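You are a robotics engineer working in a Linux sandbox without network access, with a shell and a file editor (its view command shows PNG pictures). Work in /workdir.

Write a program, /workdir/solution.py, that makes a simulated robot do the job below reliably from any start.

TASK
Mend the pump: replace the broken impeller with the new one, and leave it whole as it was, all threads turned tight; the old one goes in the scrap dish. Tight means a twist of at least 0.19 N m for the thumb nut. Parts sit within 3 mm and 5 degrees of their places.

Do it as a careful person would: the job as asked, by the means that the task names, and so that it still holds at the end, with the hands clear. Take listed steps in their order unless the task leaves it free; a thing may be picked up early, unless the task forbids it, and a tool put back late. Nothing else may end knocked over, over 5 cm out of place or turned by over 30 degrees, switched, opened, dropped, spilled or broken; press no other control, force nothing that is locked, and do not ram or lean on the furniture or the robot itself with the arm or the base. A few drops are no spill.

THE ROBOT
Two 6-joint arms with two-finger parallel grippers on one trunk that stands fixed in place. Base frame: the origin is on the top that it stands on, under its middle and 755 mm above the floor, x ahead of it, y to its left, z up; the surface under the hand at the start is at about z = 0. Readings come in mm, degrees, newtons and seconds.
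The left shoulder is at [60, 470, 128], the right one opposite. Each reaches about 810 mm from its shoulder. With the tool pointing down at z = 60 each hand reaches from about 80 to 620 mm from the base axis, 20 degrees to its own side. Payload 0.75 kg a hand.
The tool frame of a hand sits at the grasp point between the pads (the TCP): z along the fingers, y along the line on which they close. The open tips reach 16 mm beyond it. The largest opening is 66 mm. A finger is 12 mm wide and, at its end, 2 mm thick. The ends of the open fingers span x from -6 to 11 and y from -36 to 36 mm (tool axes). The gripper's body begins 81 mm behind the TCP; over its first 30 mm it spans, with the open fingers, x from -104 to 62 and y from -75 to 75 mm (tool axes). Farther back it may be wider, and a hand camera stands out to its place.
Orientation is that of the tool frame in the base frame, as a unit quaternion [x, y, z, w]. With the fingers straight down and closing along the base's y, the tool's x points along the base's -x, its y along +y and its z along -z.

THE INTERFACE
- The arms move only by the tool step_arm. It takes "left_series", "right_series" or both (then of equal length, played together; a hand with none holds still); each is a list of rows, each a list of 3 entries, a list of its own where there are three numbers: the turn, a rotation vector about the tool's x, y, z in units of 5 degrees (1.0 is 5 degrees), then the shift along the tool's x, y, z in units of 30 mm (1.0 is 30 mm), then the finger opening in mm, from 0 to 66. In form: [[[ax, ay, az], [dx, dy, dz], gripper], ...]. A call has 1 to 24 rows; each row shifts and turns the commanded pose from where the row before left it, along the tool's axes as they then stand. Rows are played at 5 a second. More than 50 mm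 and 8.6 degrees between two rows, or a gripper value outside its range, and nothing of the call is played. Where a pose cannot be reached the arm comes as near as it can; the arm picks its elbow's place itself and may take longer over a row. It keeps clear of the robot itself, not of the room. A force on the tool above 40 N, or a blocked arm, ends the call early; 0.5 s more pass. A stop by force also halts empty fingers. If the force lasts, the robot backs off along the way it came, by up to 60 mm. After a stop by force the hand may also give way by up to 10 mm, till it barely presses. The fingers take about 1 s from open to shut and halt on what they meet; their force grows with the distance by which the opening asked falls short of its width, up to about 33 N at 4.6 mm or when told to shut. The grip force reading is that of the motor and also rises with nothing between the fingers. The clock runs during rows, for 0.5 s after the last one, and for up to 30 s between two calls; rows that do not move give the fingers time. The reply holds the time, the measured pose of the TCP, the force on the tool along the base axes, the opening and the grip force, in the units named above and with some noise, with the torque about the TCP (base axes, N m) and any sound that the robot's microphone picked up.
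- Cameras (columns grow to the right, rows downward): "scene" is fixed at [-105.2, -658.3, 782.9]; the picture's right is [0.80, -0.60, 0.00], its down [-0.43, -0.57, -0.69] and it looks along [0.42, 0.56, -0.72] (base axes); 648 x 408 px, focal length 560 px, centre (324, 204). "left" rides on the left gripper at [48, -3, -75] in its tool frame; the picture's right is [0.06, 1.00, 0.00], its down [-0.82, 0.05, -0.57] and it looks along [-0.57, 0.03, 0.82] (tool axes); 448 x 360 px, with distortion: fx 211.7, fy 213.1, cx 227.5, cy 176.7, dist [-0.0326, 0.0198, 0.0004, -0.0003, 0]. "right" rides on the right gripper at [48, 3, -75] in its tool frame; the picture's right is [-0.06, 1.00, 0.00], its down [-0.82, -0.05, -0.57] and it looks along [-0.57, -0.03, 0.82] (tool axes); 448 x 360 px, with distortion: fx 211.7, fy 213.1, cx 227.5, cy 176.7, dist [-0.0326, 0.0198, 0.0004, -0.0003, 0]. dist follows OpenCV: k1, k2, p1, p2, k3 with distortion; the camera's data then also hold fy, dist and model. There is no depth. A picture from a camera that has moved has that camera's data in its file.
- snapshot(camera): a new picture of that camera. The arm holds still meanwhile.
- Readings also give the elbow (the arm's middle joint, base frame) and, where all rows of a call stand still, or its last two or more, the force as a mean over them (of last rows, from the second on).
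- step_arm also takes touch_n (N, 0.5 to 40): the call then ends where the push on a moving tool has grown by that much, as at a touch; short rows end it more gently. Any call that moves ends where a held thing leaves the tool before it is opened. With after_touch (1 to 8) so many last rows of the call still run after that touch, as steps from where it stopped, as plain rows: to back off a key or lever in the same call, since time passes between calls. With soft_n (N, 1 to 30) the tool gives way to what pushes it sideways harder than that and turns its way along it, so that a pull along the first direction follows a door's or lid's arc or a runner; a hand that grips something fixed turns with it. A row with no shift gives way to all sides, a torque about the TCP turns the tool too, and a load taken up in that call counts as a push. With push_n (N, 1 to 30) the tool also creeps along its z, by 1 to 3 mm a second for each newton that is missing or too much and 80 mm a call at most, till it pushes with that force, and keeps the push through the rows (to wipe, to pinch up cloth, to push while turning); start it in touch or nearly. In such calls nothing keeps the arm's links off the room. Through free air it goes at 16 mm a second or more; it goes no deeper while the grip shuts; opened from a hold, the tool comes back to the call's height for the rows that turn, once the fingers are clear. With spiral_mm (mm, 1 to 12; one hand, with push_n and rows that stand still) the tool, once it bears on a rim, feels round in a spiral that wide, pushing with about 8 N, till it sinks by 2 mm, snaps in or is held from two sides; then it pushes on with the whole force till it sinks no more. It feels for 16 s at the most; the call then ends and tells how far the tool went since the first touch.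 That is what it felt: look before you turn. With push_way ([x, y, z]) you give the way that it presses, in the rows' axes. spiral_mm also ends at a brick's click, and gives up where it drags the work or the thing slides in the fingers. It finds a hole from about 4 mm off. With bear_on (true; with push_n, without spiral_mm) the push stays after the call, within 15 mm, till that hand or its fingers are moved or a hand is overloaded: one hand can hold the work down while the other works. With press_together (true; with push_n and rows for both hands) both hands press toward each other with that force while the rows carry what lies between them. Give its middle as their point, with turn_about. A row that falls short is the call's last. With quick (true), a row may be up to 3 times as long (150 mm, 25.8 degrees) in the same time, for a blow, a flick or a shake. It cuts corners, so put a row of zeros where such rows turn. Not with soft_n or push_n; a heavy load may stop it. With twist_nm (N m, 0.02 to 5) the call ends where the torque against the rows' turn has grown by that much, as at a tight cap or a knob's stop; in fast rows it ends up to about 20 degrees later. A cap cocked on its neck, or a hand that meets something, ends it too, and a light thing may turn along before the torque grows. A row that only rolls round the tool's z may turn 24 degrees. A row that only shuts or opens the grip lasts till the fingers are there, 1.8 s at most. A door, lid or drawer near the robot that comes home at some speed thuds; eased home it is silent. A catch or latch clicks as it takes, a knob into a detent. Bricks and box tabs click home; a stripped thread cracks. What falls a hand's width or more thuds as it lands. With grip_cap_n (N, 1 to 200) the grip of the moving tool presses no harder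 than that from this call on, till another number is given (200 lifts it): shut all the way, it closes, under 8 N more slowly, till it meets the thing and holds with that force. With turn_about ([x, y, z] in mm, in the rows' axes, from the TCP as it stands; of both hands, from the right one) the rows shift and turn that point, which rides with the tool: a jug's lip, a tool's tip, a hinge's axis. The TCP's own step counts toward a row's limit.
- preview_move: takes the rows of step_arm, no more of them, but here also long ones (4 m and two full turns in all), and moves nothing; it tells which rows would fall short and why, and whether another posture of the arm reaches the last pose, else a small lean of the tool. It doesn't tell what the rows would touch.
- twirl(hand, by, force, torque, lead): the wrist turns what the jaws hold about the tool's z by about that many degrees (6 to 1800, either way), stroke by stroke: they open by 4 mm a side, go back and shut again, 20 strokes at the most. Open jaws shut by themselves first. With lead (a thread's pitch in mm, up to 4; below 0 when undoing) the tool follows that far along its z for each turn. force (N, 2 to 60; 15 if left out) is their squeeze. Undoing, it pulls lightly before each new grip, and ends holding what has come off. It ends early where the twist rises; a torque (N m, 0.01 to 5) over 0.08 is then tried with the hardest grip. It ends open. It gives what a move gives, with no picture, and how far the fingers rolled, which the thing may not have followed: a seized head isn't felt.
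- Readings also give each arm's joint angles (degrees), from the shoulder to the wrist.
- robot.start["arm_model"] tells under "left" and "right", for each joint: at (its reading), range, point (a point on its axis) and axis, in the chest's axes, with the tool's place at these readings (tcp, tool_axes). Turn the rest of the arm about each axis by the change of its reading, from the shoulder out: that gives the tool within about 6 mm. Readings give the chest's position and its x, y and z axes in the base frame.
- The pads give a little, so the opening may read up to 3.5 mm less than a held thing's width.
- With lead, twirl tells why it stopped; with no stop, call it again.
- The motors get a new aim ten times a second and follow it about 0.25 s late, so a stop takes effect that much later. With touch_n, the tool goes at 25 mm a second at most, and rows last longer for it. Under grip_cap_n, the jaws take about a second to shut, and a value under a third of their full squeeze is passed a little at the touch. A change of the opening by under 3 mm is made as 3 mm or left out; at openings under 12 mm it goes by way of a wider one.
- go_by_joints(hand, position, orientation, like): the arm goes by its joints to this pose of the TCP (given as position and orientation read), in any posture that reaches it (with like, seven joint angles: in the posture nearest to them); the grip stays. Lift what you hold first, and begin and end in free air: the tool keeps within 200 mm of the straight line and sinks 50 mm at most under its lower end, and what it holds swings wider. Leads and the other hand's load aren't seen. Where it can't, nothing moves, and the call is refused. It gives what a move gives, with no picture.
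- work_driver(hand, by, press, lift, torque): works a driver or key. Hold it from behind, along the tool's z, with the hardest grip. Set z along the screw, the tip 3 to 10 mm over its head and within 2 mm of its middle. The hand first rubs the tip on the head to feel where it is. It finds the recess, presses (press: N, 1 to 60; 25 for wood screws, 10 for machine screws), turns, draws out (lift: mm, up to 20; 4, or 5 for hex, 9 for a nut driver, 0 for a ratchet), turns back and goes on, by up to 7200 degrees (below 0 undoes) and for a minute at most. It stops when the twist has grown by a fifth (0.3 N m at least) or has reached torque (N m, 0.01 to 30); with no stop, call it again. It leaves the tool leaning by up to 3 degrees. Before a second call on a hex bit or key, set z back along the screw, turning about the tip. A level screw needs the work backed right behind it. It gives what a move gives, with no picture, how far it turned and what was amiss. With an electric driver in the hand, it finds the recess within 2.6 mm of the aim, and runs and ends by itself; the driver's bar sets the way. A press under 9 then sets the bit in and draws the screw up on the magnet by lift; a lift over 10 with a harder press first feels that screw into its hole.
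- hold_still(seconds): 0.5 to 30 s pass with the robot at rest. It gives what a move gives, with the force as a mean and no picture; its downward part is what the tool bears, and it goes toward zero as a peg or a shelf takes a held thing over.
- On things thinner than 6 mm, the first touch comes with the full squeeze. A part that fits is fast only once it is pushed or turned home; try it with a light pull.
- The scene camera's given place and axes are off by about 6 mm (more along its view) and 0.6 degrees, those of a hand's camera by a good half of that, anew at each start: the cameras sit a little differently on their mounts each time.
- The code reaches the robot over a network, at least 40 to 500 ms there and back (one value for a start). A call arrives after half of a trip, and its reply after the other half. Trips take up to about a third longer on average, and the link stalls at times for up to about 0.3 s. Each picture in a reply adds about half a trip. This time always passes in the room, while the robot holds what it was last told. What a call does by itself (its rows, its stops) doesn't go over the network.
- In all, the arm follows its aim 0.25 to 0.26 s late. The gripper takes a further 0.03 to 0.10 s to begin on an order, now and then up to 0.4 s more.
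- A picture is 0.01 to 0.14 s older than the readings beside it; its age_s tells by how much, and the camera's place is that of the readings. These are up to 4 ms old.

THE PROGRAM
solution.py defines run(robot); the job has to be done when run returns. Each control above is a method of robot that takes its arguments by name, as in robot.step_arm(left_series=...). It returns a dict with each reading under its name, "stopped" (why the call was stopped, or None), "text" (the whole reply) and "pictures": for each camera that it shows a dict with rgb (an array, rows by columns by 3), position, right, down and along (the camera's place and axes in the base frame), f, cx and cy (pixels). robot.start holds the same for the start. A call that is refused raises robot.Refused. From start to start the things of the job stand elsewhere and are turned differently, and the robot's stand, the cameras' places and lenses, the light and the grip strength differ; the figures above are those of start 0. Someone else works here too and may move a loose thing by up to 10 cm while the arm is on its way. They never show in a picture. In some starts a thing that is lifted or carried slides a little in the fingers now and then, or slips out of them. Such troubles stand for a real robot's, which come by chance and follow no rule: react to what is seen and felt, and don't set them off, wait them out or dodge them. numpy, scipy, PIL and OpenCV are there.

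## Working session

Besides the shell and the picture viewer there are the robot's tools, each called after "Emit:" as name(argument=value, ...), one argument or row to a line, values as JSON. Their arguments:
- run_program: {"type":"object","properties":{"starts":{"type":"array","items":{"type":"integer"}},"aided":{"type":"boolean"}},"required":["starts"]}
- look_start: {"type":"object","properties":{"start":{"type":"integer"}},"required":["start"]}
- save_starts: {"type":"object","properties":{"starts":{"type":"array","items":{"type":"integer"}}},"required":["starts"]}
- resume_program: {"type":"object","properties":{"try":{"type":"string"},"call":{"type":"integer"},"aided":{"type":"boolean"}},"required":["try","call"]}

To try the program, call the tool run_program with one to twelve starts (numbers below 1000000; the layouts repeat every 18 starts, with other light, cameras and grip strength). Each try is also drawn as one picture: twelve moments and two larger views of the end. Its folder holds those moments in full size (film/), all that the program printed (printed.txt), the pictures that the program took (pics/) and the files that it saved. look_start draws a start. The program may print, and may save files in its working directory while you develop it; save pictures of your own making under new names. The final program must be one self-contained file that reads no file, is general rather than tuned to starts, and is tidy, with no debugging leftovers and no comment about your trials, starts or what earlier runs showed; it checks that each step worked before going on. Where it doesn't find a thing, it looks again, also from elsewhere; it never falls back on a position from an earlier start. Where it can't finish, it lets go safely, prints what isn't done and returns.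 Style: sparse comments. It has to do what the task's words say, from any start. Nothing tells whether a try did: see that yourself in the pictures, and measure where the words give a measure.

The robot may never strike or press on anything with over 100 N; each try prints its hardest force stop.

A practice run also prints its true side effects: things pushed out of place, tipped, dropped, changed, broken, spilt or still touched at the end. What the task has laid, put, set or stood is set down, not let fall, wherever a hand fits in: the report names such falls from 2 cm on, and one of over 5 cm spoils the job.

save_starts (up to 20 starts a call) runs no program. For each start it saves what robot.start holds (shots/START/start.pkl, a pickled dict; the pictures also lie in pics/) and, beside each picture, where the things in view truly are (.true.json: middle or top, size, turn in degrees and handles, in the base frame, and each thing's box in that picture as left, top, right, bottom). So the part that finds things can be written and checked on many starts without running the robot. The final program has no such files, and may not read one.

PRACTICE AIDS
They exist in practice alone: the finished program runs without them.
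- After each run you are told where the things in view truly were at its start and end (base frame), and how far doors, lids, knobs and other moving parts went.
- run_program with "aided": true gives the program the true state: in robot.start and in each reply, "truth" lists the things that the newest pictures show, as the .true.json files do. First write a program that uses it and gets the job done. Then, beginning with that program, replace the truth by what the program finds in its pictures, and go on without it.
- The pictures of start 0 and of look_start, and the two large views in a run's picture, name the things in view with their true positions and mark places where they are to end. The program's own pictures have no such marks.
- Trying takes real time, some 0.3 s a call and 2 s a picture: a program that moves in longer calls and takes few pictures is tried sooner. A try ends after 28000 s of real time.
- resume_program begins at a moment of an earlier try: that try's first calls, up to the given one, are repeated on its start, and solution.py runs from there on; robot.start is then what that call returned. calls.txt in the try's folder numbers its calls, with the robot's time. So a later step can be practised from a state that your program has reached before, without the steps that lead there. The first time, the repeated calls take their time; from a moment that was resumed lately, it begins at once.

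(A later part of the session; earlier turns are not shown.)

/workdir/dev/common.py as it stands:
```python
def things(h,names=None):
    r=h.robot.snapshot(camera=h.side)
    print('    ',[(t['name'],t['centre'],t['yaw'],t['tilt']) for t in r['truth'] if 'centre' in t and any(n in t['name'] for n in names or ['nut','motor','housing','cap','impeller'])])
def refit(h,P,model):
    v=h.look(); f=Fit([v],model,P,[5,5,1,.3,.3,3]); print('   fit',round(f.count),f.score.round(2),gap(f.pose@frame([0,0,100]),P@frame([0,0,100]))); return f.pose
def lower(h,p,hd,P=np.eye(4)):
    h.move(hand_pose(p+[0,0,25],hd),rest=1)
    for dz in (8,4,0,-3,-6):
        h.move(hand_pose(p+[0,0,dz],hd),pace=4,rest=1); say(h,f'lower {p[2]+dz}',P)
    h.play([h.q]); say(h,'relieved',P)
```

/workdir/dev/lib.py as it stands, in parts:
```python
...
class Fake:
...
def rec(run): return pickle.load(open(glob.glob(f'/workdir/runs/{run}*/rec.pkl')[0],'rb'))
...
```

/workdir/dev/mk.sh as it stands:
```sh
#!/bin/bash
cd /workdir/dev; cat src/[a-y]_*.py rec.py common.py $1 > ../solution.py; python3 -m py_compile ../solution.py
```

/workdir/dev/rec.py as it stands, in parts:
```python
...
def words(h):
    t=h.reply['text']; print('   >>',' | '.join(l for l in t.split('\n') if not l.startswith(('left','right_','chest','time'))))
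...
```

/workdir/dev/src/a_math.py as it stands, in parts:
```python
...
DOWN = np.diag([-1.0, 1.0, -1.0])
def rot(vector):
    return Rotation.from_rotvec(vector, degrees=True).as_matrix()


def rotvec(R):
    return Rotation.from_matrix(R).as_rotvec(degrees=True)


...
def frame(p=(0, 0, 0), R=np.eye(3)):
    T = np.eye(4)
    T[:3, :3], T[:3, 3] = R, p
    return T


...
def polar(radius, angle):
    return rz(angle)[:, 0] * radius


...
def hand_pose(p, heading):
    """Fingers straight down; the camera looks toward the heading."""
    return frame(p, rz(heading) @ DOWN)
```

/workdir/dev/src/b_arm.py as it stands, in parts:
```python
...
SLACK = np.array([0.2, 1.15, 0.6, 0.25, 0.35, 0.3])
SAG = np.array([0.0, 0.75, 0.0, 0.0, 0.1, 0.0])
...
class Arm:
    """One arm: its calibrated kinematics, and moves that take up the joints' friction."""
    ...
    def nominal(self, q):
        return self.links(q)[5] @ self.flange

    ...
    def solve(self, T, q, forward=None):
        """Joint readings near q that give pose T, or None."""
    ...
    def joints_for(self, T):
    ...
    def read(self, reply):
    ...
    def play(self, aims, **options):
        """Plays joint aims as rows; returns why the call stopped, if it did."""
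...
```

View /workdir/pics/m.png

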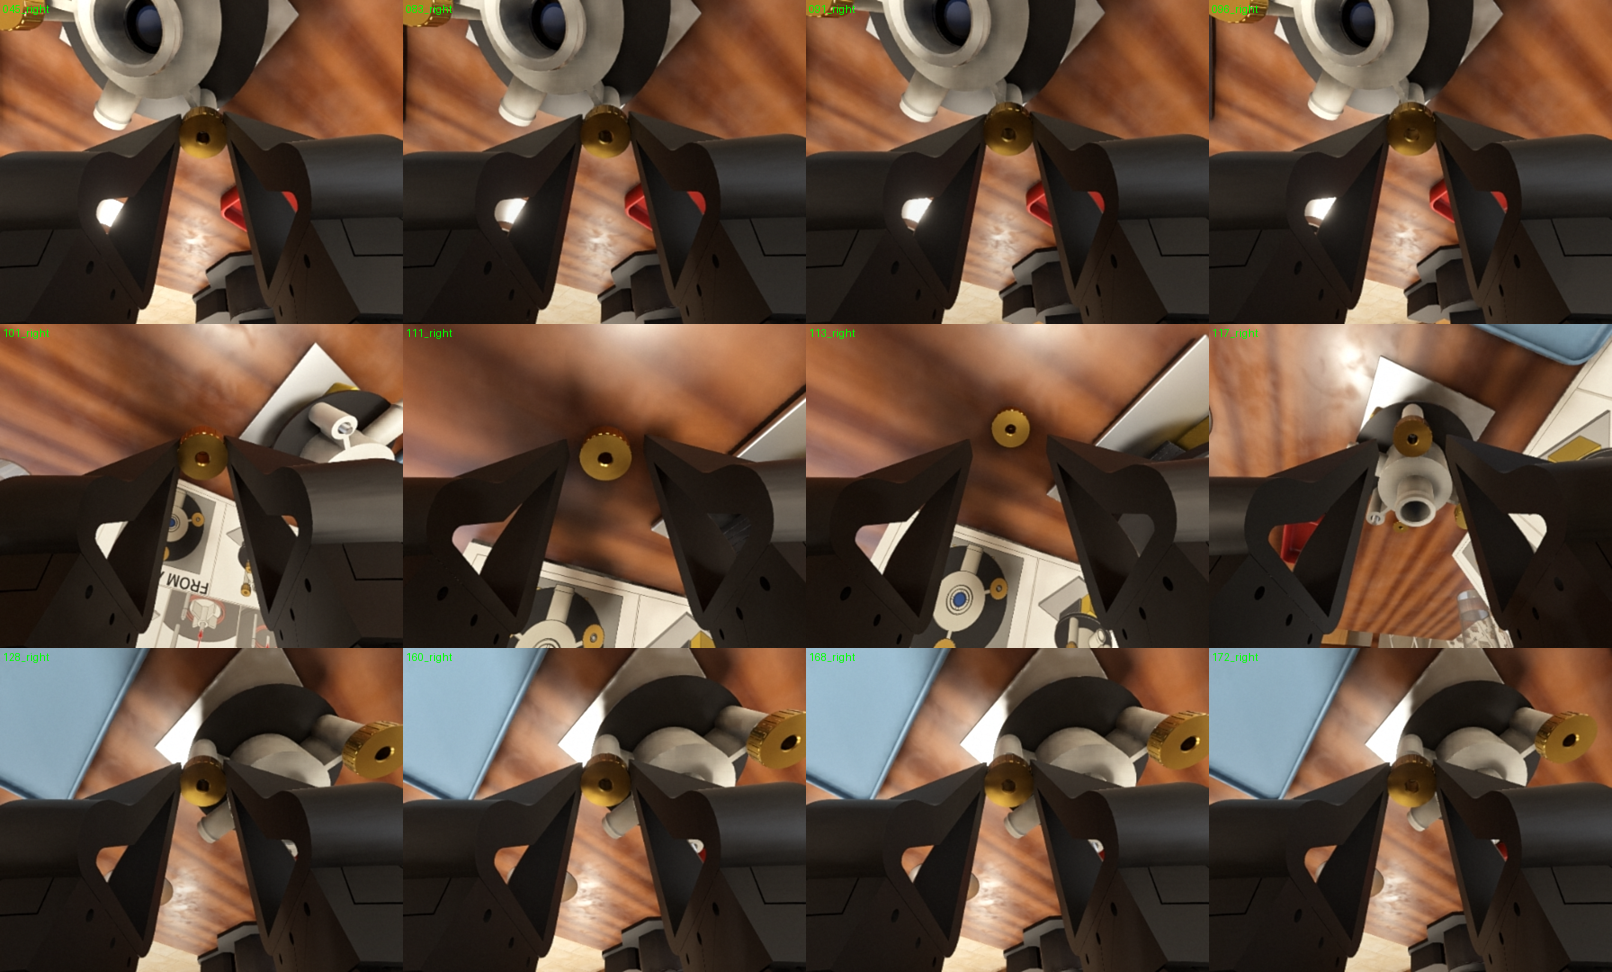

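```bash
cd /workdir/dev; cat > t13.py <<'E'
from lib import *
L0=rec('006'); L=L0[:28]+rec('008')[1:]
a=Arm(Fake(L[0][2]),'right'); C=a.nominal(a.q); print(C[:3,3], rotvec(C[:3,:3]@DOWN.T))
for i,(name,kw,r) in enumerate(L):
    if name!='step_arm': continue
    q0=a.q
    for t,s,g in kw['right_series']: C=C@frame(np.array(s)*30,rot(np.array(t)*5))
    a.read(r); qc=a.solve(C,a.q,a.nominal)
    print(i,len(kw['right_series']),'q',a.q[:3].round(0),'lag',qc-a.q,'moved',np.clip(a.q-q0,-9.99,9.99), [l for l in r['text'].split('\n') if not l.startswith(('left','right','chest','time'))])
E
python3 t13.py | awk 'NR<2 || ($1<44) || ($1>76)'
```

```text
[ 281.6 -309.3  326.4] [-0.23  0.34  0.23]
2 18 q [ 27. -10. 107.] lag [ 0.09  0.41  0.53 -0.25 -0.45 -0.14] moved [-8.78  3.06  9.99  0.01 -9.99 -9.99] []
3 1 q [ 27. -10. 107.] lag [ 0.17  0.35  0.25 -0.25 -0.1   0.26] moved [-0.08  0.06  0.28 -0.   -0.34 -0.4 ] []
5 1 q [ 27. -10. 107.] lag [ 0.18  0.37  0.19 -0.25 -0.06  0.27] moved [-0.01 -0.02  0.06  0.   -0.04 -0.01] []
7 13 q [51. 18. 67.] lag [ 0.06  0.4  -0.55  0.06  0.25  0.12] moved [ 9.99  9.99 -9.99 -0.21  9.99  9.99] []
9 12 q [50. 21. 70.] lag [-0.21  0.31  0.34  0.36 -0.36  0.22] moved [-0.94  3.35  3.08  0.59 -4.33  9.99] []
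11 22 q [47. 24. 66.] lag [-0.12  0.21 -0.37  0.22  0.11 -0.31] moved [-2.27  2.28 -3.8   3.13  3.58 -9.99] []
13 13 q [47. 13. 84.] lag [ 0.   -1.54  0.26  0.21 -0.15 -0.37] moved [ 0.03 -9.99  9.99  0.22 -7.81 -9.99] []
15 15 q [55. 24. 68.] lag [ 0.11  0.36 -0.54  0.25  0.25  0.17] moved [ 7.36  9.99 -9.99 -0.38  6.    9.99] []
17 9 q [47. 29. 60.] lag [-0.02 -0.01  0.1   0.27 -0.15  0.21] moved [-7.4   4.98 -8.19  0.33  3.37  9.99] []
19 9 q [40. 25. 66.] lag [-0.15 -2.07  0.64  0.11 -0.47  0.16] moved [-7.01 -3.47  6.51  0.07 -2.87  9.99] []
21 15 q [47. 17. 79.] lag [-0.01 -1.76  0.44  0.19 -0.22  0.13] moved [ 7.17 -8.25  9.99 -0.13 -4.71  9.99] []
23 24 q [47. 11. 88.] lag [ 0.01 -1.92  0.67  0.18 -0.46 -0.47] moved [-0.73 -6.16  8.86 -0.02 -2.49 -9.99] []
24 22 q [47.  5. 95.] lag [-0.12 -1.39 -0.06  0.21  0.24 -0.13] moved [-0.22 -5.76  7.64  0.1  -2.37 -9.99] []
26 24 q [47. 15. 82.] lag [ 0.18  0.38 -0.59 -0.01  0.29  0.34] moved [ 0.45  9.99 -9.99  0.17  3.99  9.99] []
28 3 q [46. 14. 87.] lag [-0.09 -1.8   0.49 -0.07 -0.42 -0.37] moved [-1.35 -1.76  5.59 -0.22 -3.98 -9.99] []
30 8 q [46. 15. 92.] lag [ 0.06  0.5   0.04  0.22  0.03 -0.34] moved [ 0.23  1.48  4.57  0.09 -6.06 -0.02] []
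31 2 q [46. 15. 91.] lag [-0.13  0.05 -0.66  0.12  0.15 -0.38] moved [-0.01  0.04 -0.51  0.02  0.58  0.02] []
32 8 q [46. 15. 91.] lag [-0.02 -0.03 -0.34  0.12  0.2   0.8 ] moved [-0.09  0.04 -0.25  0.02 -0.16  9.99] []
33 1 q [46. 15. 91.] lag [-0.12  0.03 -0.41 -0.13  0.31  0.25] moved [ 0.1  -0.06  0.07  0.25 -0.1   0.55] []
34 15 q [46. 15. 91.] lag [-0.14 -0.06 -0.15  0.06 -0.04 -0.81] moved [ 0.03  0.09 -0.27 -0.21  0.35 -9.99] []
36 1 q [46. 15. 91.] lag [-0.11 -0.07 -0.13  0.09 -0.07 -0.06] moved [-0.03  0.01 -0.02 -0.03  0.03 -0.75] []
37 15 q [46. 15. 91.] lag [-0.03 -0.06 -0.13  0.07  0.28  0.79] moved [-0.08 -0.02  0.01  0.03 -0.35  9.99] []
38 2 q [46. 15. 92.] lag [ 0.03 -1.53 -0.08  0.02  0.17 -0.22] moved [ 0.13 -0.55  1.16 -0.23 -0.32  0.67] []
39 2 q [46. 15. 92.] lag [-0.11  0.58 -0.85  0.34  0.28 -0.16] moved [-0.24  0.19 -0.43  0.11  0.34 -0.66] []
40 1 q [46. 15. 91.] lag [-0.19  0.39 -0.68 -0.1   0.07 -0.03] moved [ 0.08  0.19 -0.17  0.44  0.2  -0.13] []
41 15 q [46. 15. 91.] lag [-0.21  0.29 -0.46 -0.18 -0.19 -0.96] moved [ 0.03  0.11 -0.23  0.06  0.27 -9.99] []
42 1 q [46. 15. 91.] lag [ 0.    0.21 -0.31  0.19  0.05 -0.11] moved [-0.21  0.08 -0.15 -0.36 -0.24 -0.86] []
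43 15 q [46. 15. 91.] lag [ 0.04 -0.   -0.13  0.08  0.1   0.68] moved [-0.05  0.2  -0.18  0.12 -0.05  9.99] []
77 1 q [31.  8. 93.] lag [ 0.07 -1.43 -0.16 -0.15  0.26  0.46] moved [-0.76 -0.09  0.23 -0.02 -0.15  6.27] []
79 6 q [ 32.  16. 105.] lag [ 0.15  0.57  0.16 -0.01 -0.3  -0.06] moved [ 0.32  7.9   9.99  0.29 -9.99  0.37] []
80 6 q [ 32.  18. 106.] lag [ 0.03  0.18  0.39 -0.41 -0.18 -0.22] moved [-0.    2.1   0.91 -0.02 -2.98 -0.29] []
81 2 q [ 32.  18. 106.] lag [ 0.05  0.23  0.39 -0.4  -0.29 -0.02] moved [-0.02  0.37  0.08 -0.01 -0.55  0.07] []
82 2 q [ 32.  18. 107.] lag [ 0.1   0.46  0.33 -0.38 -0.19  0.01] moved [-0.02  0.2   0.45 -0.02 -0.76 -0.17] []
83 2 q [ 32.  18. 107.] lag [ 0.14  0.75 -0.1  -0.41 -0.48  0.25] moved [-0.01  0.03 -0.09  0.06 -0.2   0.09] []
84 3 q [ 32.  18. 107.] lag [ 0.17  1.27  0.38 -0.43 -0.32  0.1 ] moved [-0.02 -0.19  0.37 -0.01 -0.66 -0.04] []
85 1 q [ 32.  18. 107.] lag [-0.13 -0.82 -0.11 -0.02  0.05 -0.15] moved [ 0.03  0.05  0.03  0.01 -0.09  0.24] []
86 1 q [ 32.  18. 107.] lag [-0.11 -0.8  -0.12 -0.02  0.04 -0.25] moved [-0.01 -0.02  0.01  0.    0.01  0.1 ] []
88 5 q [ 32.  14. 104.] lag [ 0.09 -1.46 -0.87  0.    0.59 -0.53] moved [ 0.08 -4.03 -2.94 -0.45  7.25  0.01] []
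90 4 q [32.  8. 93.] lag [ 0.02 -1.23 -1.02  0.29  0.69 -0.57] moved [-0.03 -6.63 -9.99  0.21  9.99  0.03] []
91 19 q [53. 30. 62.] lag [ 0.08  0.17 -0.38  0.17  0.13  0.01] moved [ 9.99  9.99 -9.99  0.03  9.92  9.99] []
93 8 q [52. 30. 67.] lag [-0.13 -0.52  0.62  0.24 -0.51 -0.58] moved [-0.57 -0.15  5.97 -0.12 -6.13 -0.38] []
94 2 q [52. 30. 68.] lag [ 0.23  0.13  0.38  0.19 -0.13 -0.4 ] moved [ 0.04  0.49  0.25  0.21 -0.38 -0.18] []
95 2 q [52. 30. 67.] lag [ 0.1  -2.2   0.23  0.09 -0.22 -0.21] moved [ 0.13  0.03 -0.72 -0.36  0.79 -0.2 ] []
96 2 q [52. 30. 67.] lag [-0.07 -2.16  0.62  0.4  -0.25 -0.08] moved [ 0.06 -0.04  0.47  0.14 -0.66  0.34] []
97 2 q [52. 30. 68.] lag [-0.11 -2.09  0.31  0.31  0.33 -0.45] moved [-0.17 -0.07  0.31  0.09  0.11 -0.09] []
98 2 q [52. 30. 67.] lag [-0.01 -2.15  0.22  0.39 -0.35 -0.56] moved [ 0.23  0.07 -1.11 -0.08  0.23  0.12] []
99 3 q [52. 30. 67.] lag [ 0.09 -2.01  0.14  0.09 -0.22  0.36] moved [-0.09 -0.13  0.08  0.27 -0.15  9.99] []
100 1 q [52. 30. 67.] lag [-0.06 -2.06  0.22  0.18 -0.27 -0.22] moved [ 0.15  0.05 -0.09 -0.09  0.05  0.57] []
101 15 q [52. 30. 67.] lag [-0.01 -1.85  0.06 -0.    0.34 -1.14] moved [-0.05 -0.21  0.15  0.17 -0.61 -9.99] []
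103 1 q [52. 30. 67.] lag [ 0.01 -1.94  0.32  0.23 -0.38 -0.56] moved [-0.01  0.09 -0.26 -0.23  0.72 -0.58] []
104 15 q [52. 30. 67.] lag [-0.02 -1.83  0.21  0.3   0.05  0.58] moved [ 0.02 -0.12  0.12 -0.06 -0.44  9.99] []
105 2 q [52. 30. 68.] lag [-0.01  0.31  0.19  0.15  0.33 -0.45] moved [-0.05  0.26  0.88  0.13  0.4   0.52] []
106 2 q [52. 30. 67.] lag [ 0.1  -2.02 -0.57  0.08 -0.07 -0.44] moved [ 0.05  0.03 -0.44 -0.43 -0.03 -0.3 ] []
107 1 q [53. 30. 67.] lag [-0.15 -2.09 -0.17 -0.03 -0.35 -0.34] moved [ 0.25  0.07 -0.4   0.11  0.28 -0.1 ] []
108 15 q [53. 30. 67.] lag [-0.13 -1.98 -0.09  0.01 -0.23 -1.09] moved [-0.02 -0.1  -0.09 -0.05 -0.11 -9.99] []
109 1 q [53. 30. 67.] lag [-0.09 -1.99 -0.06  0.08 -0.17 -0.55] moved [-0.04  0.01 -0.03 -0.08 -0.06 -0.55] []
110 15 q [52. 30. 67.] lag [-0.   -1.81 -0.13  0.2   0.23  0.44] moved [-0.09 -0.19  0.08 -0.1  -0.4   9.99] []
111 2 q [52. 30. 68.] lag [-0.03 -0.86  0.06  0.27  0.32 -0.56] moved [-0.37  0.07  0.89  0.43  0.49  0.18] []
112 2 q [52. 30. 67.] lag [ 0.13 -1.9  -0.35  0.34 -0.08 -0.43] moved [ 0.25 -0.   -0.79 -0.07 -0.04 -0.13] []
113 1 q [52. 30. 67.] lag [ 0.12 -1.85 -0.38  0.02  0.02 -0.31] moved [ 0.01 -0.06  0.03  0.32 -0.09 -0.12] []
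114 15 q [52. 30. 67.] lag [ 0.02 -1.79 -0.16 -0.   -0.33 -1.13] moved [ 0.1  -0.05 -0.23  0.01  0.35 -9.99] []
115 1 q [52. 30. 66.] lag [-0.   -1.76 -0.09  0.23 -0.31 -0.45] moved [ 0.02 -0.02 -0.07 -0.24 -0.02 -0.68] []
116 15 q [52. 30. 66.] lag [ 0.   -1.74  0.32  0.26 -0.14  0.25] moved [-0.01 -0.03 -0.4  -0.01 -0.17  9.99] []
117 2 q [52. 30. 67.] lag [ 0.01  0.14  0.64  0.36 -0.04 -0.57] moved [-0.4   0.39  0.75 -0.11  0.5   0.25] []
118 2 q [52. 30. 67.] lag [ 0.27 -2.02  0.21  0.28 -0.05 -0.41] moved [ 0.14 -0.14  0.43  0.09 -0.7  -0.16] []
119 1 q [52. 30. 67.] lag [ 0.01 -1.97  0.14  0.16  0.02 -0.49] moved [ 0.25 -0.05  0.07  0.12 -0.07  0.08] []
120 15 q [53. 30. 67.] lag [-0.35 -1.85  0.09 -0.09 -0.73 -1.33] moved [ 0.37 -0.11  0.04  0.23  0.76 -9.99] []
121 1 q [53. 30. 67.] lag [-0.09 -1.78  0.07  0.13 -0.52 -0.76] moved [-0.26 -0.07  0.02 -0.22 -0.21 -0.57] []
122 15 q [52. 30. 67.] lag [ 0.05 -1.67  0.12  0.27  0.08 -0.38] moved [-0.15 -0.11 -0.04 -0.13 -0.6   9.99] []
123 1 q [53. 30. 67.] lag [-0.34 -1.72  0.23  0.06 -0.13 -0.61] moved [ 0.4   0.05 -0.1   0.21  0.21  0.23] []
124 15 q [53. 30. 67.] lag [-0.18 -1.55  0.02 -0.34  0.14 -1.4 ] moved [-0.16 -0.17  0.19  0.38 -0.26 -9.99] []
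125 1 q [52. 30. 67.] lag [-0.01 -1.61  0.26  0.04 -0.43 -0.32] moved [-0.17  0.06 -0.24 -0.37  0.56 -1.09] []
126 15 q [52. 30. 67.] lag [-0.02 -1.48  0.21  0.18 -0.17  0.1 ] moved [ 0.01 -0.14  0.07 -0.13 -0.26  9.99] []
127 1 q [53. 30. 67.] lag [-0.28 -1.4   0.05 -0.06  0.03 -0.53] moved [ 0.26 -0.08  0.16  0.24 -0.19  0.64] []
128 15 q [53. 30. 67.] lag [-0.21 -1.42  0.21 -0.18 -0.13 -1.47] moved [-0.06  0.03 -0.17  0.1   0.17 -9.99] []
130 1 q [53. 30. 67.] lag [-0.14 -1.37  0.2   0.16 -0.14 -0.57] moved [-0.07 -0.05  0.   -0.34  0.   -0.91] []
131 15 q [52. 30. 67.] lag [ 0.   -1.37  0.18  0.15 -0.38  0.38] moved [-0.15 -0.01  0.03  0.03  0.23  9.99] []
132 2 q [52. 30. 66.] lag [-0.25  0.3  -0.44 -0.17  0.2  -0.71] moved [-0.15  0.56 -0.98 -0.17  0.6   0.41] []
133 2 q [52. 30. 66.] lag [ 0.15 -1.94  0.64  0.31 -0.44 -0.71] moved [ 0.   -0.06  0.12  0.   -0.06 -0.  ] []
134 1 q [53. 30. 67.] lag [-0.3  -1.83  0.42 -0.02 -0.19 -0.55] moved [ 0.45 -0.11  0.23  0.33 -0.25 -0.17] []
135 15 q [53. 30. 67.] lag [-0.31 -1.67  0.33  0.11 -0.19 -1.37] moved [ 0.01 -0.15  0.07 -0.15  0.   -9.99] []
137 2 q [53. 30. 65.] lag [-0.   -1.08  0.21  0.08 -0.23 -0.26] moved [-0.1  -0.04 -1.33 -0.15  0.92  0.35] []
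138 4 q [53. 30. 66.] lag [ 0.1  -1.2   0.32  0.3  -0.   -0.55] moved [ 0.03  0.04  0.79  0.03 -0.57 -0.02] []
139 4 q [53. 30. 64.] lag [ 0.1  -2.05  0.34  0.26 -0.39 -0.52] moved [-0.04  0.04 -1.84 -0.01  1.79 -0.03] []
141 3 q [53. 30. 59.] lag [ 0.13 -2.43 -0.12  0.13 -0.01 -0.38] moved [ 0.02  0.08 -5.15  0.15  5.52 -0.13] []
```

```bash
cd /workdir/dev; cat > exp5.py <<'E'
def main(robot):
    h=Arm(robot,'right')
    for rad in (400,540):
        T=hand_pose(h.shoulder*[1,1,0]+polar(rad,15)+[0,0,130],15)
        q1=h.joints_for(T)
        h.read(robot.go_by_joints(hand='right',position=T[:3,3].tolist(),orientation=Rotation.from_matrix(T[:3,:3]).as_quat().tolist())); words(h)
        h.lead=q1+SAG-h.q; print('goto',h.reply['time'],'lag',h.lead-SAG)
        def hold(n=(1,1,2)):
            for s in n:
                aim=h.q+h.lead; q=h.q; h.read(robot.hold_still(seconds=s)); h.lead=aim-h.q; print('    hold',s,'lag',h.lead-SAG,'rate',(h.q-q)/s*10)
        hold((1,2,4))
        for f in (0.4,0.7,1.0,1.3,-0.4,-0.7,-1.0,-1.3):
            q=h.q; h.play([h.q+f*SLACK]); print(f,'set',f*SLACK-SAG,'lag',h.lead-SAG,'moved',h.q-q); hold()
E
./mk.sh exp5.py
```

```text
(no output)
```

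Emit:
run_program(
  starts=[7,3,0,2],
  aided=true,
)

```text
start 7: the program ran to its end; ended at 124 s after 72 calls; force stops 0; side effects: none; picture: runs/009_start7/film.png
truly, at the start (base frame, mm): drain pump motor middle [360.0, -110.0, 52.0], turned -94.0 degrees; new impeller middle [291.0, 144.0, 16.0], turned -151.0 degrees; pump housing middle [358.0, -110.0, 90.0], turned -94.0 degrees; thumb nut middle [412.0, -114.0, 104.0], turned -94.0 degrees; thumb nut middle [342.0, -61.0, 104.0], turned -94.0 degrees; thumb nut middle [335.0, -155.0, 104.0], turned -94.0 degrees; pump scrap top [249.0, -330.0, 4.0], turned -99.0 degrees; scrap dish middle [249.0, -330.0, 15.0], turned -99.0 degrees; large fountain tier middle [60.0, -140.0, 16.0], turned -81.0 degrees; drain pump leaflet middle [595.0, -100.0, 133.0], turned -90.0 degrees
truly, at the end (base frame, mm): drain pump motor middle [360.0, -110.0, 52.0], turned -94.0 degrees; new impeller middle [291.0, 144.0, 16.0], turned -151.0 degrees; pump housing middle [358.0, -110.0, 90.0], turned -94.0 degrees; thumb nut middle [412.0, -114.0, 104.0], turned -94.0 degrees; thumb nut middle [342.0, -61.0, 104.0], turned -94.0 degrees; thumb nut middle [335.0, -155.0, 104.0], turned -94.0 degrees; pump scrap top [249.0, -330.0, 4.0], turned -99.0 degrees; sparkling water jug middle [635.0, -460.0, 65.0], turned 0.0 degrees; drain pump leaflet middle [627.0, -101.0, 133.0], turned -80.0 degrees; scrap dish middle [249.0, -330.0, 15.0], turned -99.0 degrees; pump spares tray middle [325.0, 150.0, 8.0], turned -90.0 degrees
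0.12 -0.16 -0.2 ] rate [-0.1  -0.71  0.84 -0.17 -1.27 -0.1 ]
    hold 2 lag [-0.05 -1.63 -0.18 -0.12 -0.17 -0.23] rate [ 0.18 -0.18  0.14  0.02  0.04  0.18]
-1.0 set [-0.2  -1.9  -0.6  -0.25 -0.45 -0.3 ] lag [-0.17 -1.96 -0.28  0.04 -0.29 -0.27] moved [-0.03  0.06 -0.32 -0.29 -0.16 -0.03]
    hold 1 lag [-0.15 -1.91 -0.33  0.06 -0.18 -0.25] rate [-0.23 -0.5   0.48 -0.18 -1.11 -0.23]
    hold 1 lag [-0.1  -1.94 -0.21 -0.05 -0.25 -0.2 ] rate [-0.47  0.36 -1.23  1.1   0.71 -0.49]
    hold 2 lag [-0.07 -1.85 -0.26 -0.03 -0.18 -0.17] rate [-0.15 -0.46  0.24 -0.09 -0.35 -0.15]
-1.3 set [-0.26 -2.25 -0.78 -0.33 -0.55 -0.39] lag [-0.07 -2.25 -0.69 -0.24 -0.07 -0.33] moved [-0.19  0.   -0.09 -0.09 -0.48 -0.06]
    hold 1 lag [-0.01 -2.17 -0.76 -0.22  0.04 -0.27] rate [-0.53 -0.74  0.74 -0.19 -1.13 -0.53]
    hold 1 lag [-0.   -2.1  -0.8  -0.2   0.12 -0.26] rate [-0.1  -0.75  0.37 -0.16 -0.75 -0.1 ]
    hold 2 lag [ 0.   -2.11 -0.6  -0.19  0.04 -0.26] rate [-0.04  0.07 -1.   -0.08  0.37 -0.04]
.........................................................................................................................................................................................................................................................................................................................................................................................................................................................................................................................................................................................................................................................................................................................................................................................................................................................................................................................................................................................................................................................................................................................................................................................................................................................................................................................................................................................................................................................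...................................................................................................

start 3: the program ran to its end; ended at 122 s after 72 calls; force stops 0; side effects: none; picture: runs/009_start3/film.png
truly, at the start (base frame, mm): drain pump motor middle [226.0, -130.0, 52.0], turned -94.0 degrees; new impeller middle [294.0, 134.0, 16.0], turned -9.0 degrees; pump housing middle [225.0, -130.0, 90.0], turned -94.0 degrees; thumb nut middle [278.0, -134.0, 104.0], turned -94.0 degrees; thumb nut middle [208.0, -82.0, 104.0], turned -94.0 degrees; thumb nut middle [201.0, -176.0, 104.0], turned -94.0 degrees; pump scrap top [268.0, -354.0, 4.0], turned -111.0 degrees; scrap dish middle [268.0, -354.0, 15.0], turned -111.0 degrees; juice jug middle [635.0, 260.0, 65.0], turned 0.0 degrees; sparkling water jug middle [635.0, -460.0, 65.0], turned 0.0 degrees; large fountain tier middle [60.0, -140.0, 16.0], turned -81.0 degrees; drain pump leaflet middle [595.0, -100.0, 133.0], turned -90.0 degrees; pump spares tray middle [325.0, 150.0, 8.0], turned -90.0 degrees
truly, at the end (base frame, mm): drain pump motor middle [226.0, -130.0, 52.0], turned -94.0 degrees; new impeller middle [294.0, 134.0, 16.0], turned -9.0 degrees; pump housing middle [225.0, -130.0, 90.0], turned -94.0 degrees; thumb nut middle [278.0, -134.0, 104.0], turned -94.0 degrees; thumb nut middle [208.0, -82.0, 104.0], turned -94.0 degrees; thumb nut middle [201.0, -176.0, 104.0], turned -94.0 degrees; pump scrap top [268.0, -354.0, 4.0], turned -111.0 degrees; sparkling water jug middle [635.0, -460.0, 65.0], turned 0.0 degrees; drain pump leaflet middle [636.0, -98.0, 133.0], turned -77.0 degrees; scrap dish middle [268.0, -354.0, 15.0], turned -111.0 degrees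; juice jug middle [635.0, 260.0, 65.0], turned 0.0 degrees; pump spares tray middle [325.0, 150.0, 8.0], turned -90.0 degrees
0.01  0.28 -0.2 ] rate [-0.07 -0.36  0.67 -0.01 -0.3  -0.08]
    hold 2 lag [-0.14 -1.63 -0.56  0.    0.31 -0.2 ] rate [ 0.01 -0.14  0.26  0.   -0.12  0.01]
-1.0 set [-0.2  -1.9  -0.6  -0.25 -0.45 -0.3 ] lag [-0.15 -1.85 -0.68 -0.28  0.16 -0.24] moved [-0.05 -0.05  0.08  0.03 -0.61 -0.06]
    hold 1 lag [-0.17 -1.79 -0.75 -0.15  0.27 -0.27] rate [ 0.22 -0.62  0.7  -1.28 -1.05  0.24]
    hold 1 lag [-0.16 -1.8  -0.68 -0.15  0.21 -0.26] rate [-0.13  0.17 -0.7  -0.01  0.52 -0.12]
    hold 2 lag [-0.12 -1.83 -0.52 -0.15  0.08 -0.33] rate [-0.19  0.12 -0.79  0.01  0.67  0.39]
-1.3 set [-0.26 -2.25 -0.78 -0.33 -0.55 -0.39] lag [-0.2  -2.28 -0.68  0.12  0.01 -0.34] moved [-0.06  0.04 -0.1  -0.44 -0.57 -0.05]
    hold 1 lag [-0.15 -2.1  -0.91  0.04  0.3  -0.29] rate [-0.48 -1.82  2.27  0.78 -2.88 -0.49]
    hold 1 lag [-0.22 -2.1  -0.84  0.15  0.21 -0.36] rate [ 0.64 -0.03 -0.7  -1.09  0.9   0.67]
    hold 2 lag [-0.18 -2.02 -0.78  0.17  0.2  -0.32] rate [-0.21 -0.39 -0.26 -0.09  0.09 -0.21]
..........................................................................................................................................................................................................................................................................................................................................................................................................................................................................................................................................................................................................................................................................................................................................................................................................................................................................................................................................................................................................................................................................................................................................................................................................................................................................................................................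..................................................................................................................................................................................................................................

start 0: the program ran to its end; ended at 123 s after 72 calls; force stops 0; side effects: none; picture: runs/009_start0/film.png
truly, at the start (base frame, mm): drain pump motor middle [229.0, -112.0, 52.0], turned -79.0 degrees; new impeller middle [304.0, 140.0, 16.0], turned 155.0 degrees; pump housing middle [227.0, -112.0, 90.0], turned -79.0 degrees; thumb nut middle [280.0, -102.0, 104.0], turned -79.0 degrees; thumb nut middle [199.0, -69.0, 104.0], turned -79.0 degrees; thumb nut middle [216.0, -162.0, 104.0], turned -79.0 degrees; pump scrap top [252.0, -356.0, 4.0], turned -69.0 degrees; scrap dish middle [252.0, -356.0, 15.0], turned -69.0 degrees; sparkling water jug middle [635.0, -460.0, 65.0], turned 0.0 degrees; pump spares tray middle [325.0, 150.0, 8.0], turned -90.0 degrees
truly, at the end (base frame, mm): drain pump motor middle [229.0, -112.0, 52.0], turned -79.0 degrees; new impeller middle [304.0, 140.0, 16.0], turned 155.0 degrees; pump housing middle [227.0, -112.0, 90.0], turned -79.0 degrees; thumb nut middle [280.0, -102.0, 104.0], turned -79.0 degrees; thumb nut middle [199.0, -69.0, 104.0], turned -79.0 degrees; thumb nut middle [216.0, -162.0, 104.0], turned -79.0 degrees; sparkling water jug middle [635.0, -460.0, 65.0], turned 0.0 degrees; drain pump leaflet middle [637.0, -98.0, 133.0], turned -77.0 degrees; scrap dish middle [252.0, -356.0, 15.0], turned -69.0 degrees; pump spares tray middle [325.0, 150.0, 8.0], turned -90.0 degrees
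0.02 -0.18 -0.19] rate [-0.15  0.5  -1.12 -0.01  0.61 -0.15]
    hold 2 lag [-0.12 -1.34 -0.24  0.04 -0.08 -0.19] rate [ 0.   -0.33  0.29 -0.08 -0.52  0.  ]
-1.0 set [-0.2  -1.9  -0.6  -0.25 -0.45 -0.3 ] lag [-0.18 -1.96 -0.34 -0.1  -0.44 -0.28] moved [-0.02  0.06 -0.26 -0.15 -0.01 -0.02]
    hold 1 lag [-0.16 -2.07 -0.09 -0.1  -0.59 -0.26] rate [-0.21  1.08 -2.56 -0.02  1.48 -0.21]
    hold 1 lag [-0.16 -2.03 -0.07 -0.08 -0.52 -0.26] rate [-0.02 -0.37 -0.14 -0.16 -0.62 -0.02]
    hold 2 lag [-0.15 -1.86 -0.26 -0.05 -0.28 -0.25] rate [-0.03 -0.85  0.93 -0.16 -1.21 -0.03]
-1.3 set [-0.26 -2.25 -0.78 -0.33 -0.55 -0.39] lag [-0.22 -2.29 -0.65  0.    0.01 -0.35] moved [-0.04  0.04 -0.13 -0.33 -0.56 -0.04]
    hold 1 lag [-0.21 -2.21 -0.71  0.02  0.1  -0.34] rate [-0.1  -0.75  0.56 -0.17 -0.95 -0.09]
    hold 1 lag [-0.14 -2.2  -0.62 -0.09  0.02 -0.27] rate [-0.74 -0.18 -0.83  1.08  0.85 -0.74]
    hold 2 lag [-0.17 -2.16 -0.52  0.03 -0.02 -0.41] rate [ 0.14 -0.15 -0.5  -0.62  0.17  0.7 ]
.........................................................................................................................................................................................................................................................................................................................................................................................................................................................................................................................................................................................................................................................................................................................................................................................................................................................................................................................................................................................................................................................................................................................................................................................................................................................................................................................................................................................................................................................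...................................................................................................

start 2: the program ran to its end; ended at 128 s after 72 calls; force stops 0; side effects: none; picture: runs/009_start2/film.png
truly, at the start (base frame, mm): drain pump motor middle [299.0, -129.0, 52.0], turned -106.0 degrees; new impeller middle [275.0, 110.0, 16.0], turned -90.0 degrees; pump housing middle [297.0, -128.0, 90.0], turned -106.0 degrees; thumb nut middle [349.0, -142.0, 104.0], turned -105.0 degrees; thumb nut middle [290.0, -77.0, 104.0], turned -105.0 degrees; thumb nut middle [265.0, -168.0, 104.0], turned -105.0 degrees; pump scrap top [242.0, -352.0, 4.0], turned -87.0 degrees; scrap dish middle [242.0, -352.0, 15.0], turned -87.0 degrees; sparkling water jug middle [635.0, -460.0, 65.0], turned 0.0 degrees
truly, at the end (base frame, mm): drain pump motor middle [299.0, -129.0, 52.0], turned -106.0 degrees; new impeller middle [275.0, 110.0, 16.0], turned -90.0 degrees; pump housing middle [297.0, -128.0, 90.0], turned -106.0 degrees; thumb nut middle [349.0, -142.0, 104.0], turned -105.0 degrees; thumb nut middle [290.0, -77.0, 104.0], turned -105.0 degrees; thumb nut middle [265.0, -168.0, 104.0], turned -105.0 degrees; pump scrap top [242.0, -352.0, 4.0], turned -87.0 degrees; sparkling water jug middle [635.0, -460.0, 65.0], turned 0.0 degrees; drain pump leaflet middle [633.0, -102.0, 133.0], turned -78.0 degrees; scrap dish middle [242.0, -352.0, 15.0], turned -87.0 degrees
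0.23 -0.37 -0.19] rate [-0.07 -1.04  1.62 -0.17 -1.77  0.06]
    hold 2 lag [ 0.05 -1.67  0.15 -0.23 -0.45 -0.14] rate [-0.21  0.46 -0.83 -0.02  0.38 -0.2 ]
-1.0 set [-0.2  -1.9  -0.6  -0.25 -0.45 -0.3 ] lag [-0.22 -1.86 -0.58  0.1  -0.44 -0.32] moved [ 0.02 -0.04 -0.02 -0.35 -0.01  0.02]
    hold 1 lag [-0.07 -1.88 -0.31  0.03 -0.45 -0.29] rate [-1.45  0.15 -2.71  0.73  0.14 -0.31]
    hold 1 lag [-0.03 -1.83 -0.33 -0.06 -0.36 -0.24] rate [-0.44 -0.54  0.14  0.93 -0.9  -0.44]
    hold 2 lag [-0.05 -1.77 -0.3  -0.05 -0.33 -0.26] rate [ 0.1  -0.26 -0.13 -0.07 -0.18  0.1 ]
-1.3 set [-0.26 -2.25 -0.78 -0.33 -0.55 -0.39] lag [-0.07 -2.2  -0.78 -0.2   0.19 -0.32] moved [-0.19 -0.04 -0.   -0.12 -0.75 -0.07]
    hold 1 lag [-0.04 -2.17 -0.77 -0.18  0.27 -0.28] rate [-0.35 -0.29 -0.09 -0.18 -0.75 -0.35]
    hold 1 lag [-0.02 -2.09 -0.8  -0.18  0.22 -0.27] rate [-0.15 -0.81  0.32 -0.01  0.48 -0.15]
    hold 2 lag [-0.   -2.22 -0.46 -0.18  0.01 -0.24] rate [-0.12  0.66 -1.68 -0.01  1.02 -0.12]
.........................................................................................................................................................................................................................................................................................................................................................................................................................................................................................................................................................................................................................................................................................................................................................................................................................................................................................................................................................................................................................................................................................................................................................................................................................................................................................................................................................................................................................................................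...................................................................................................
```

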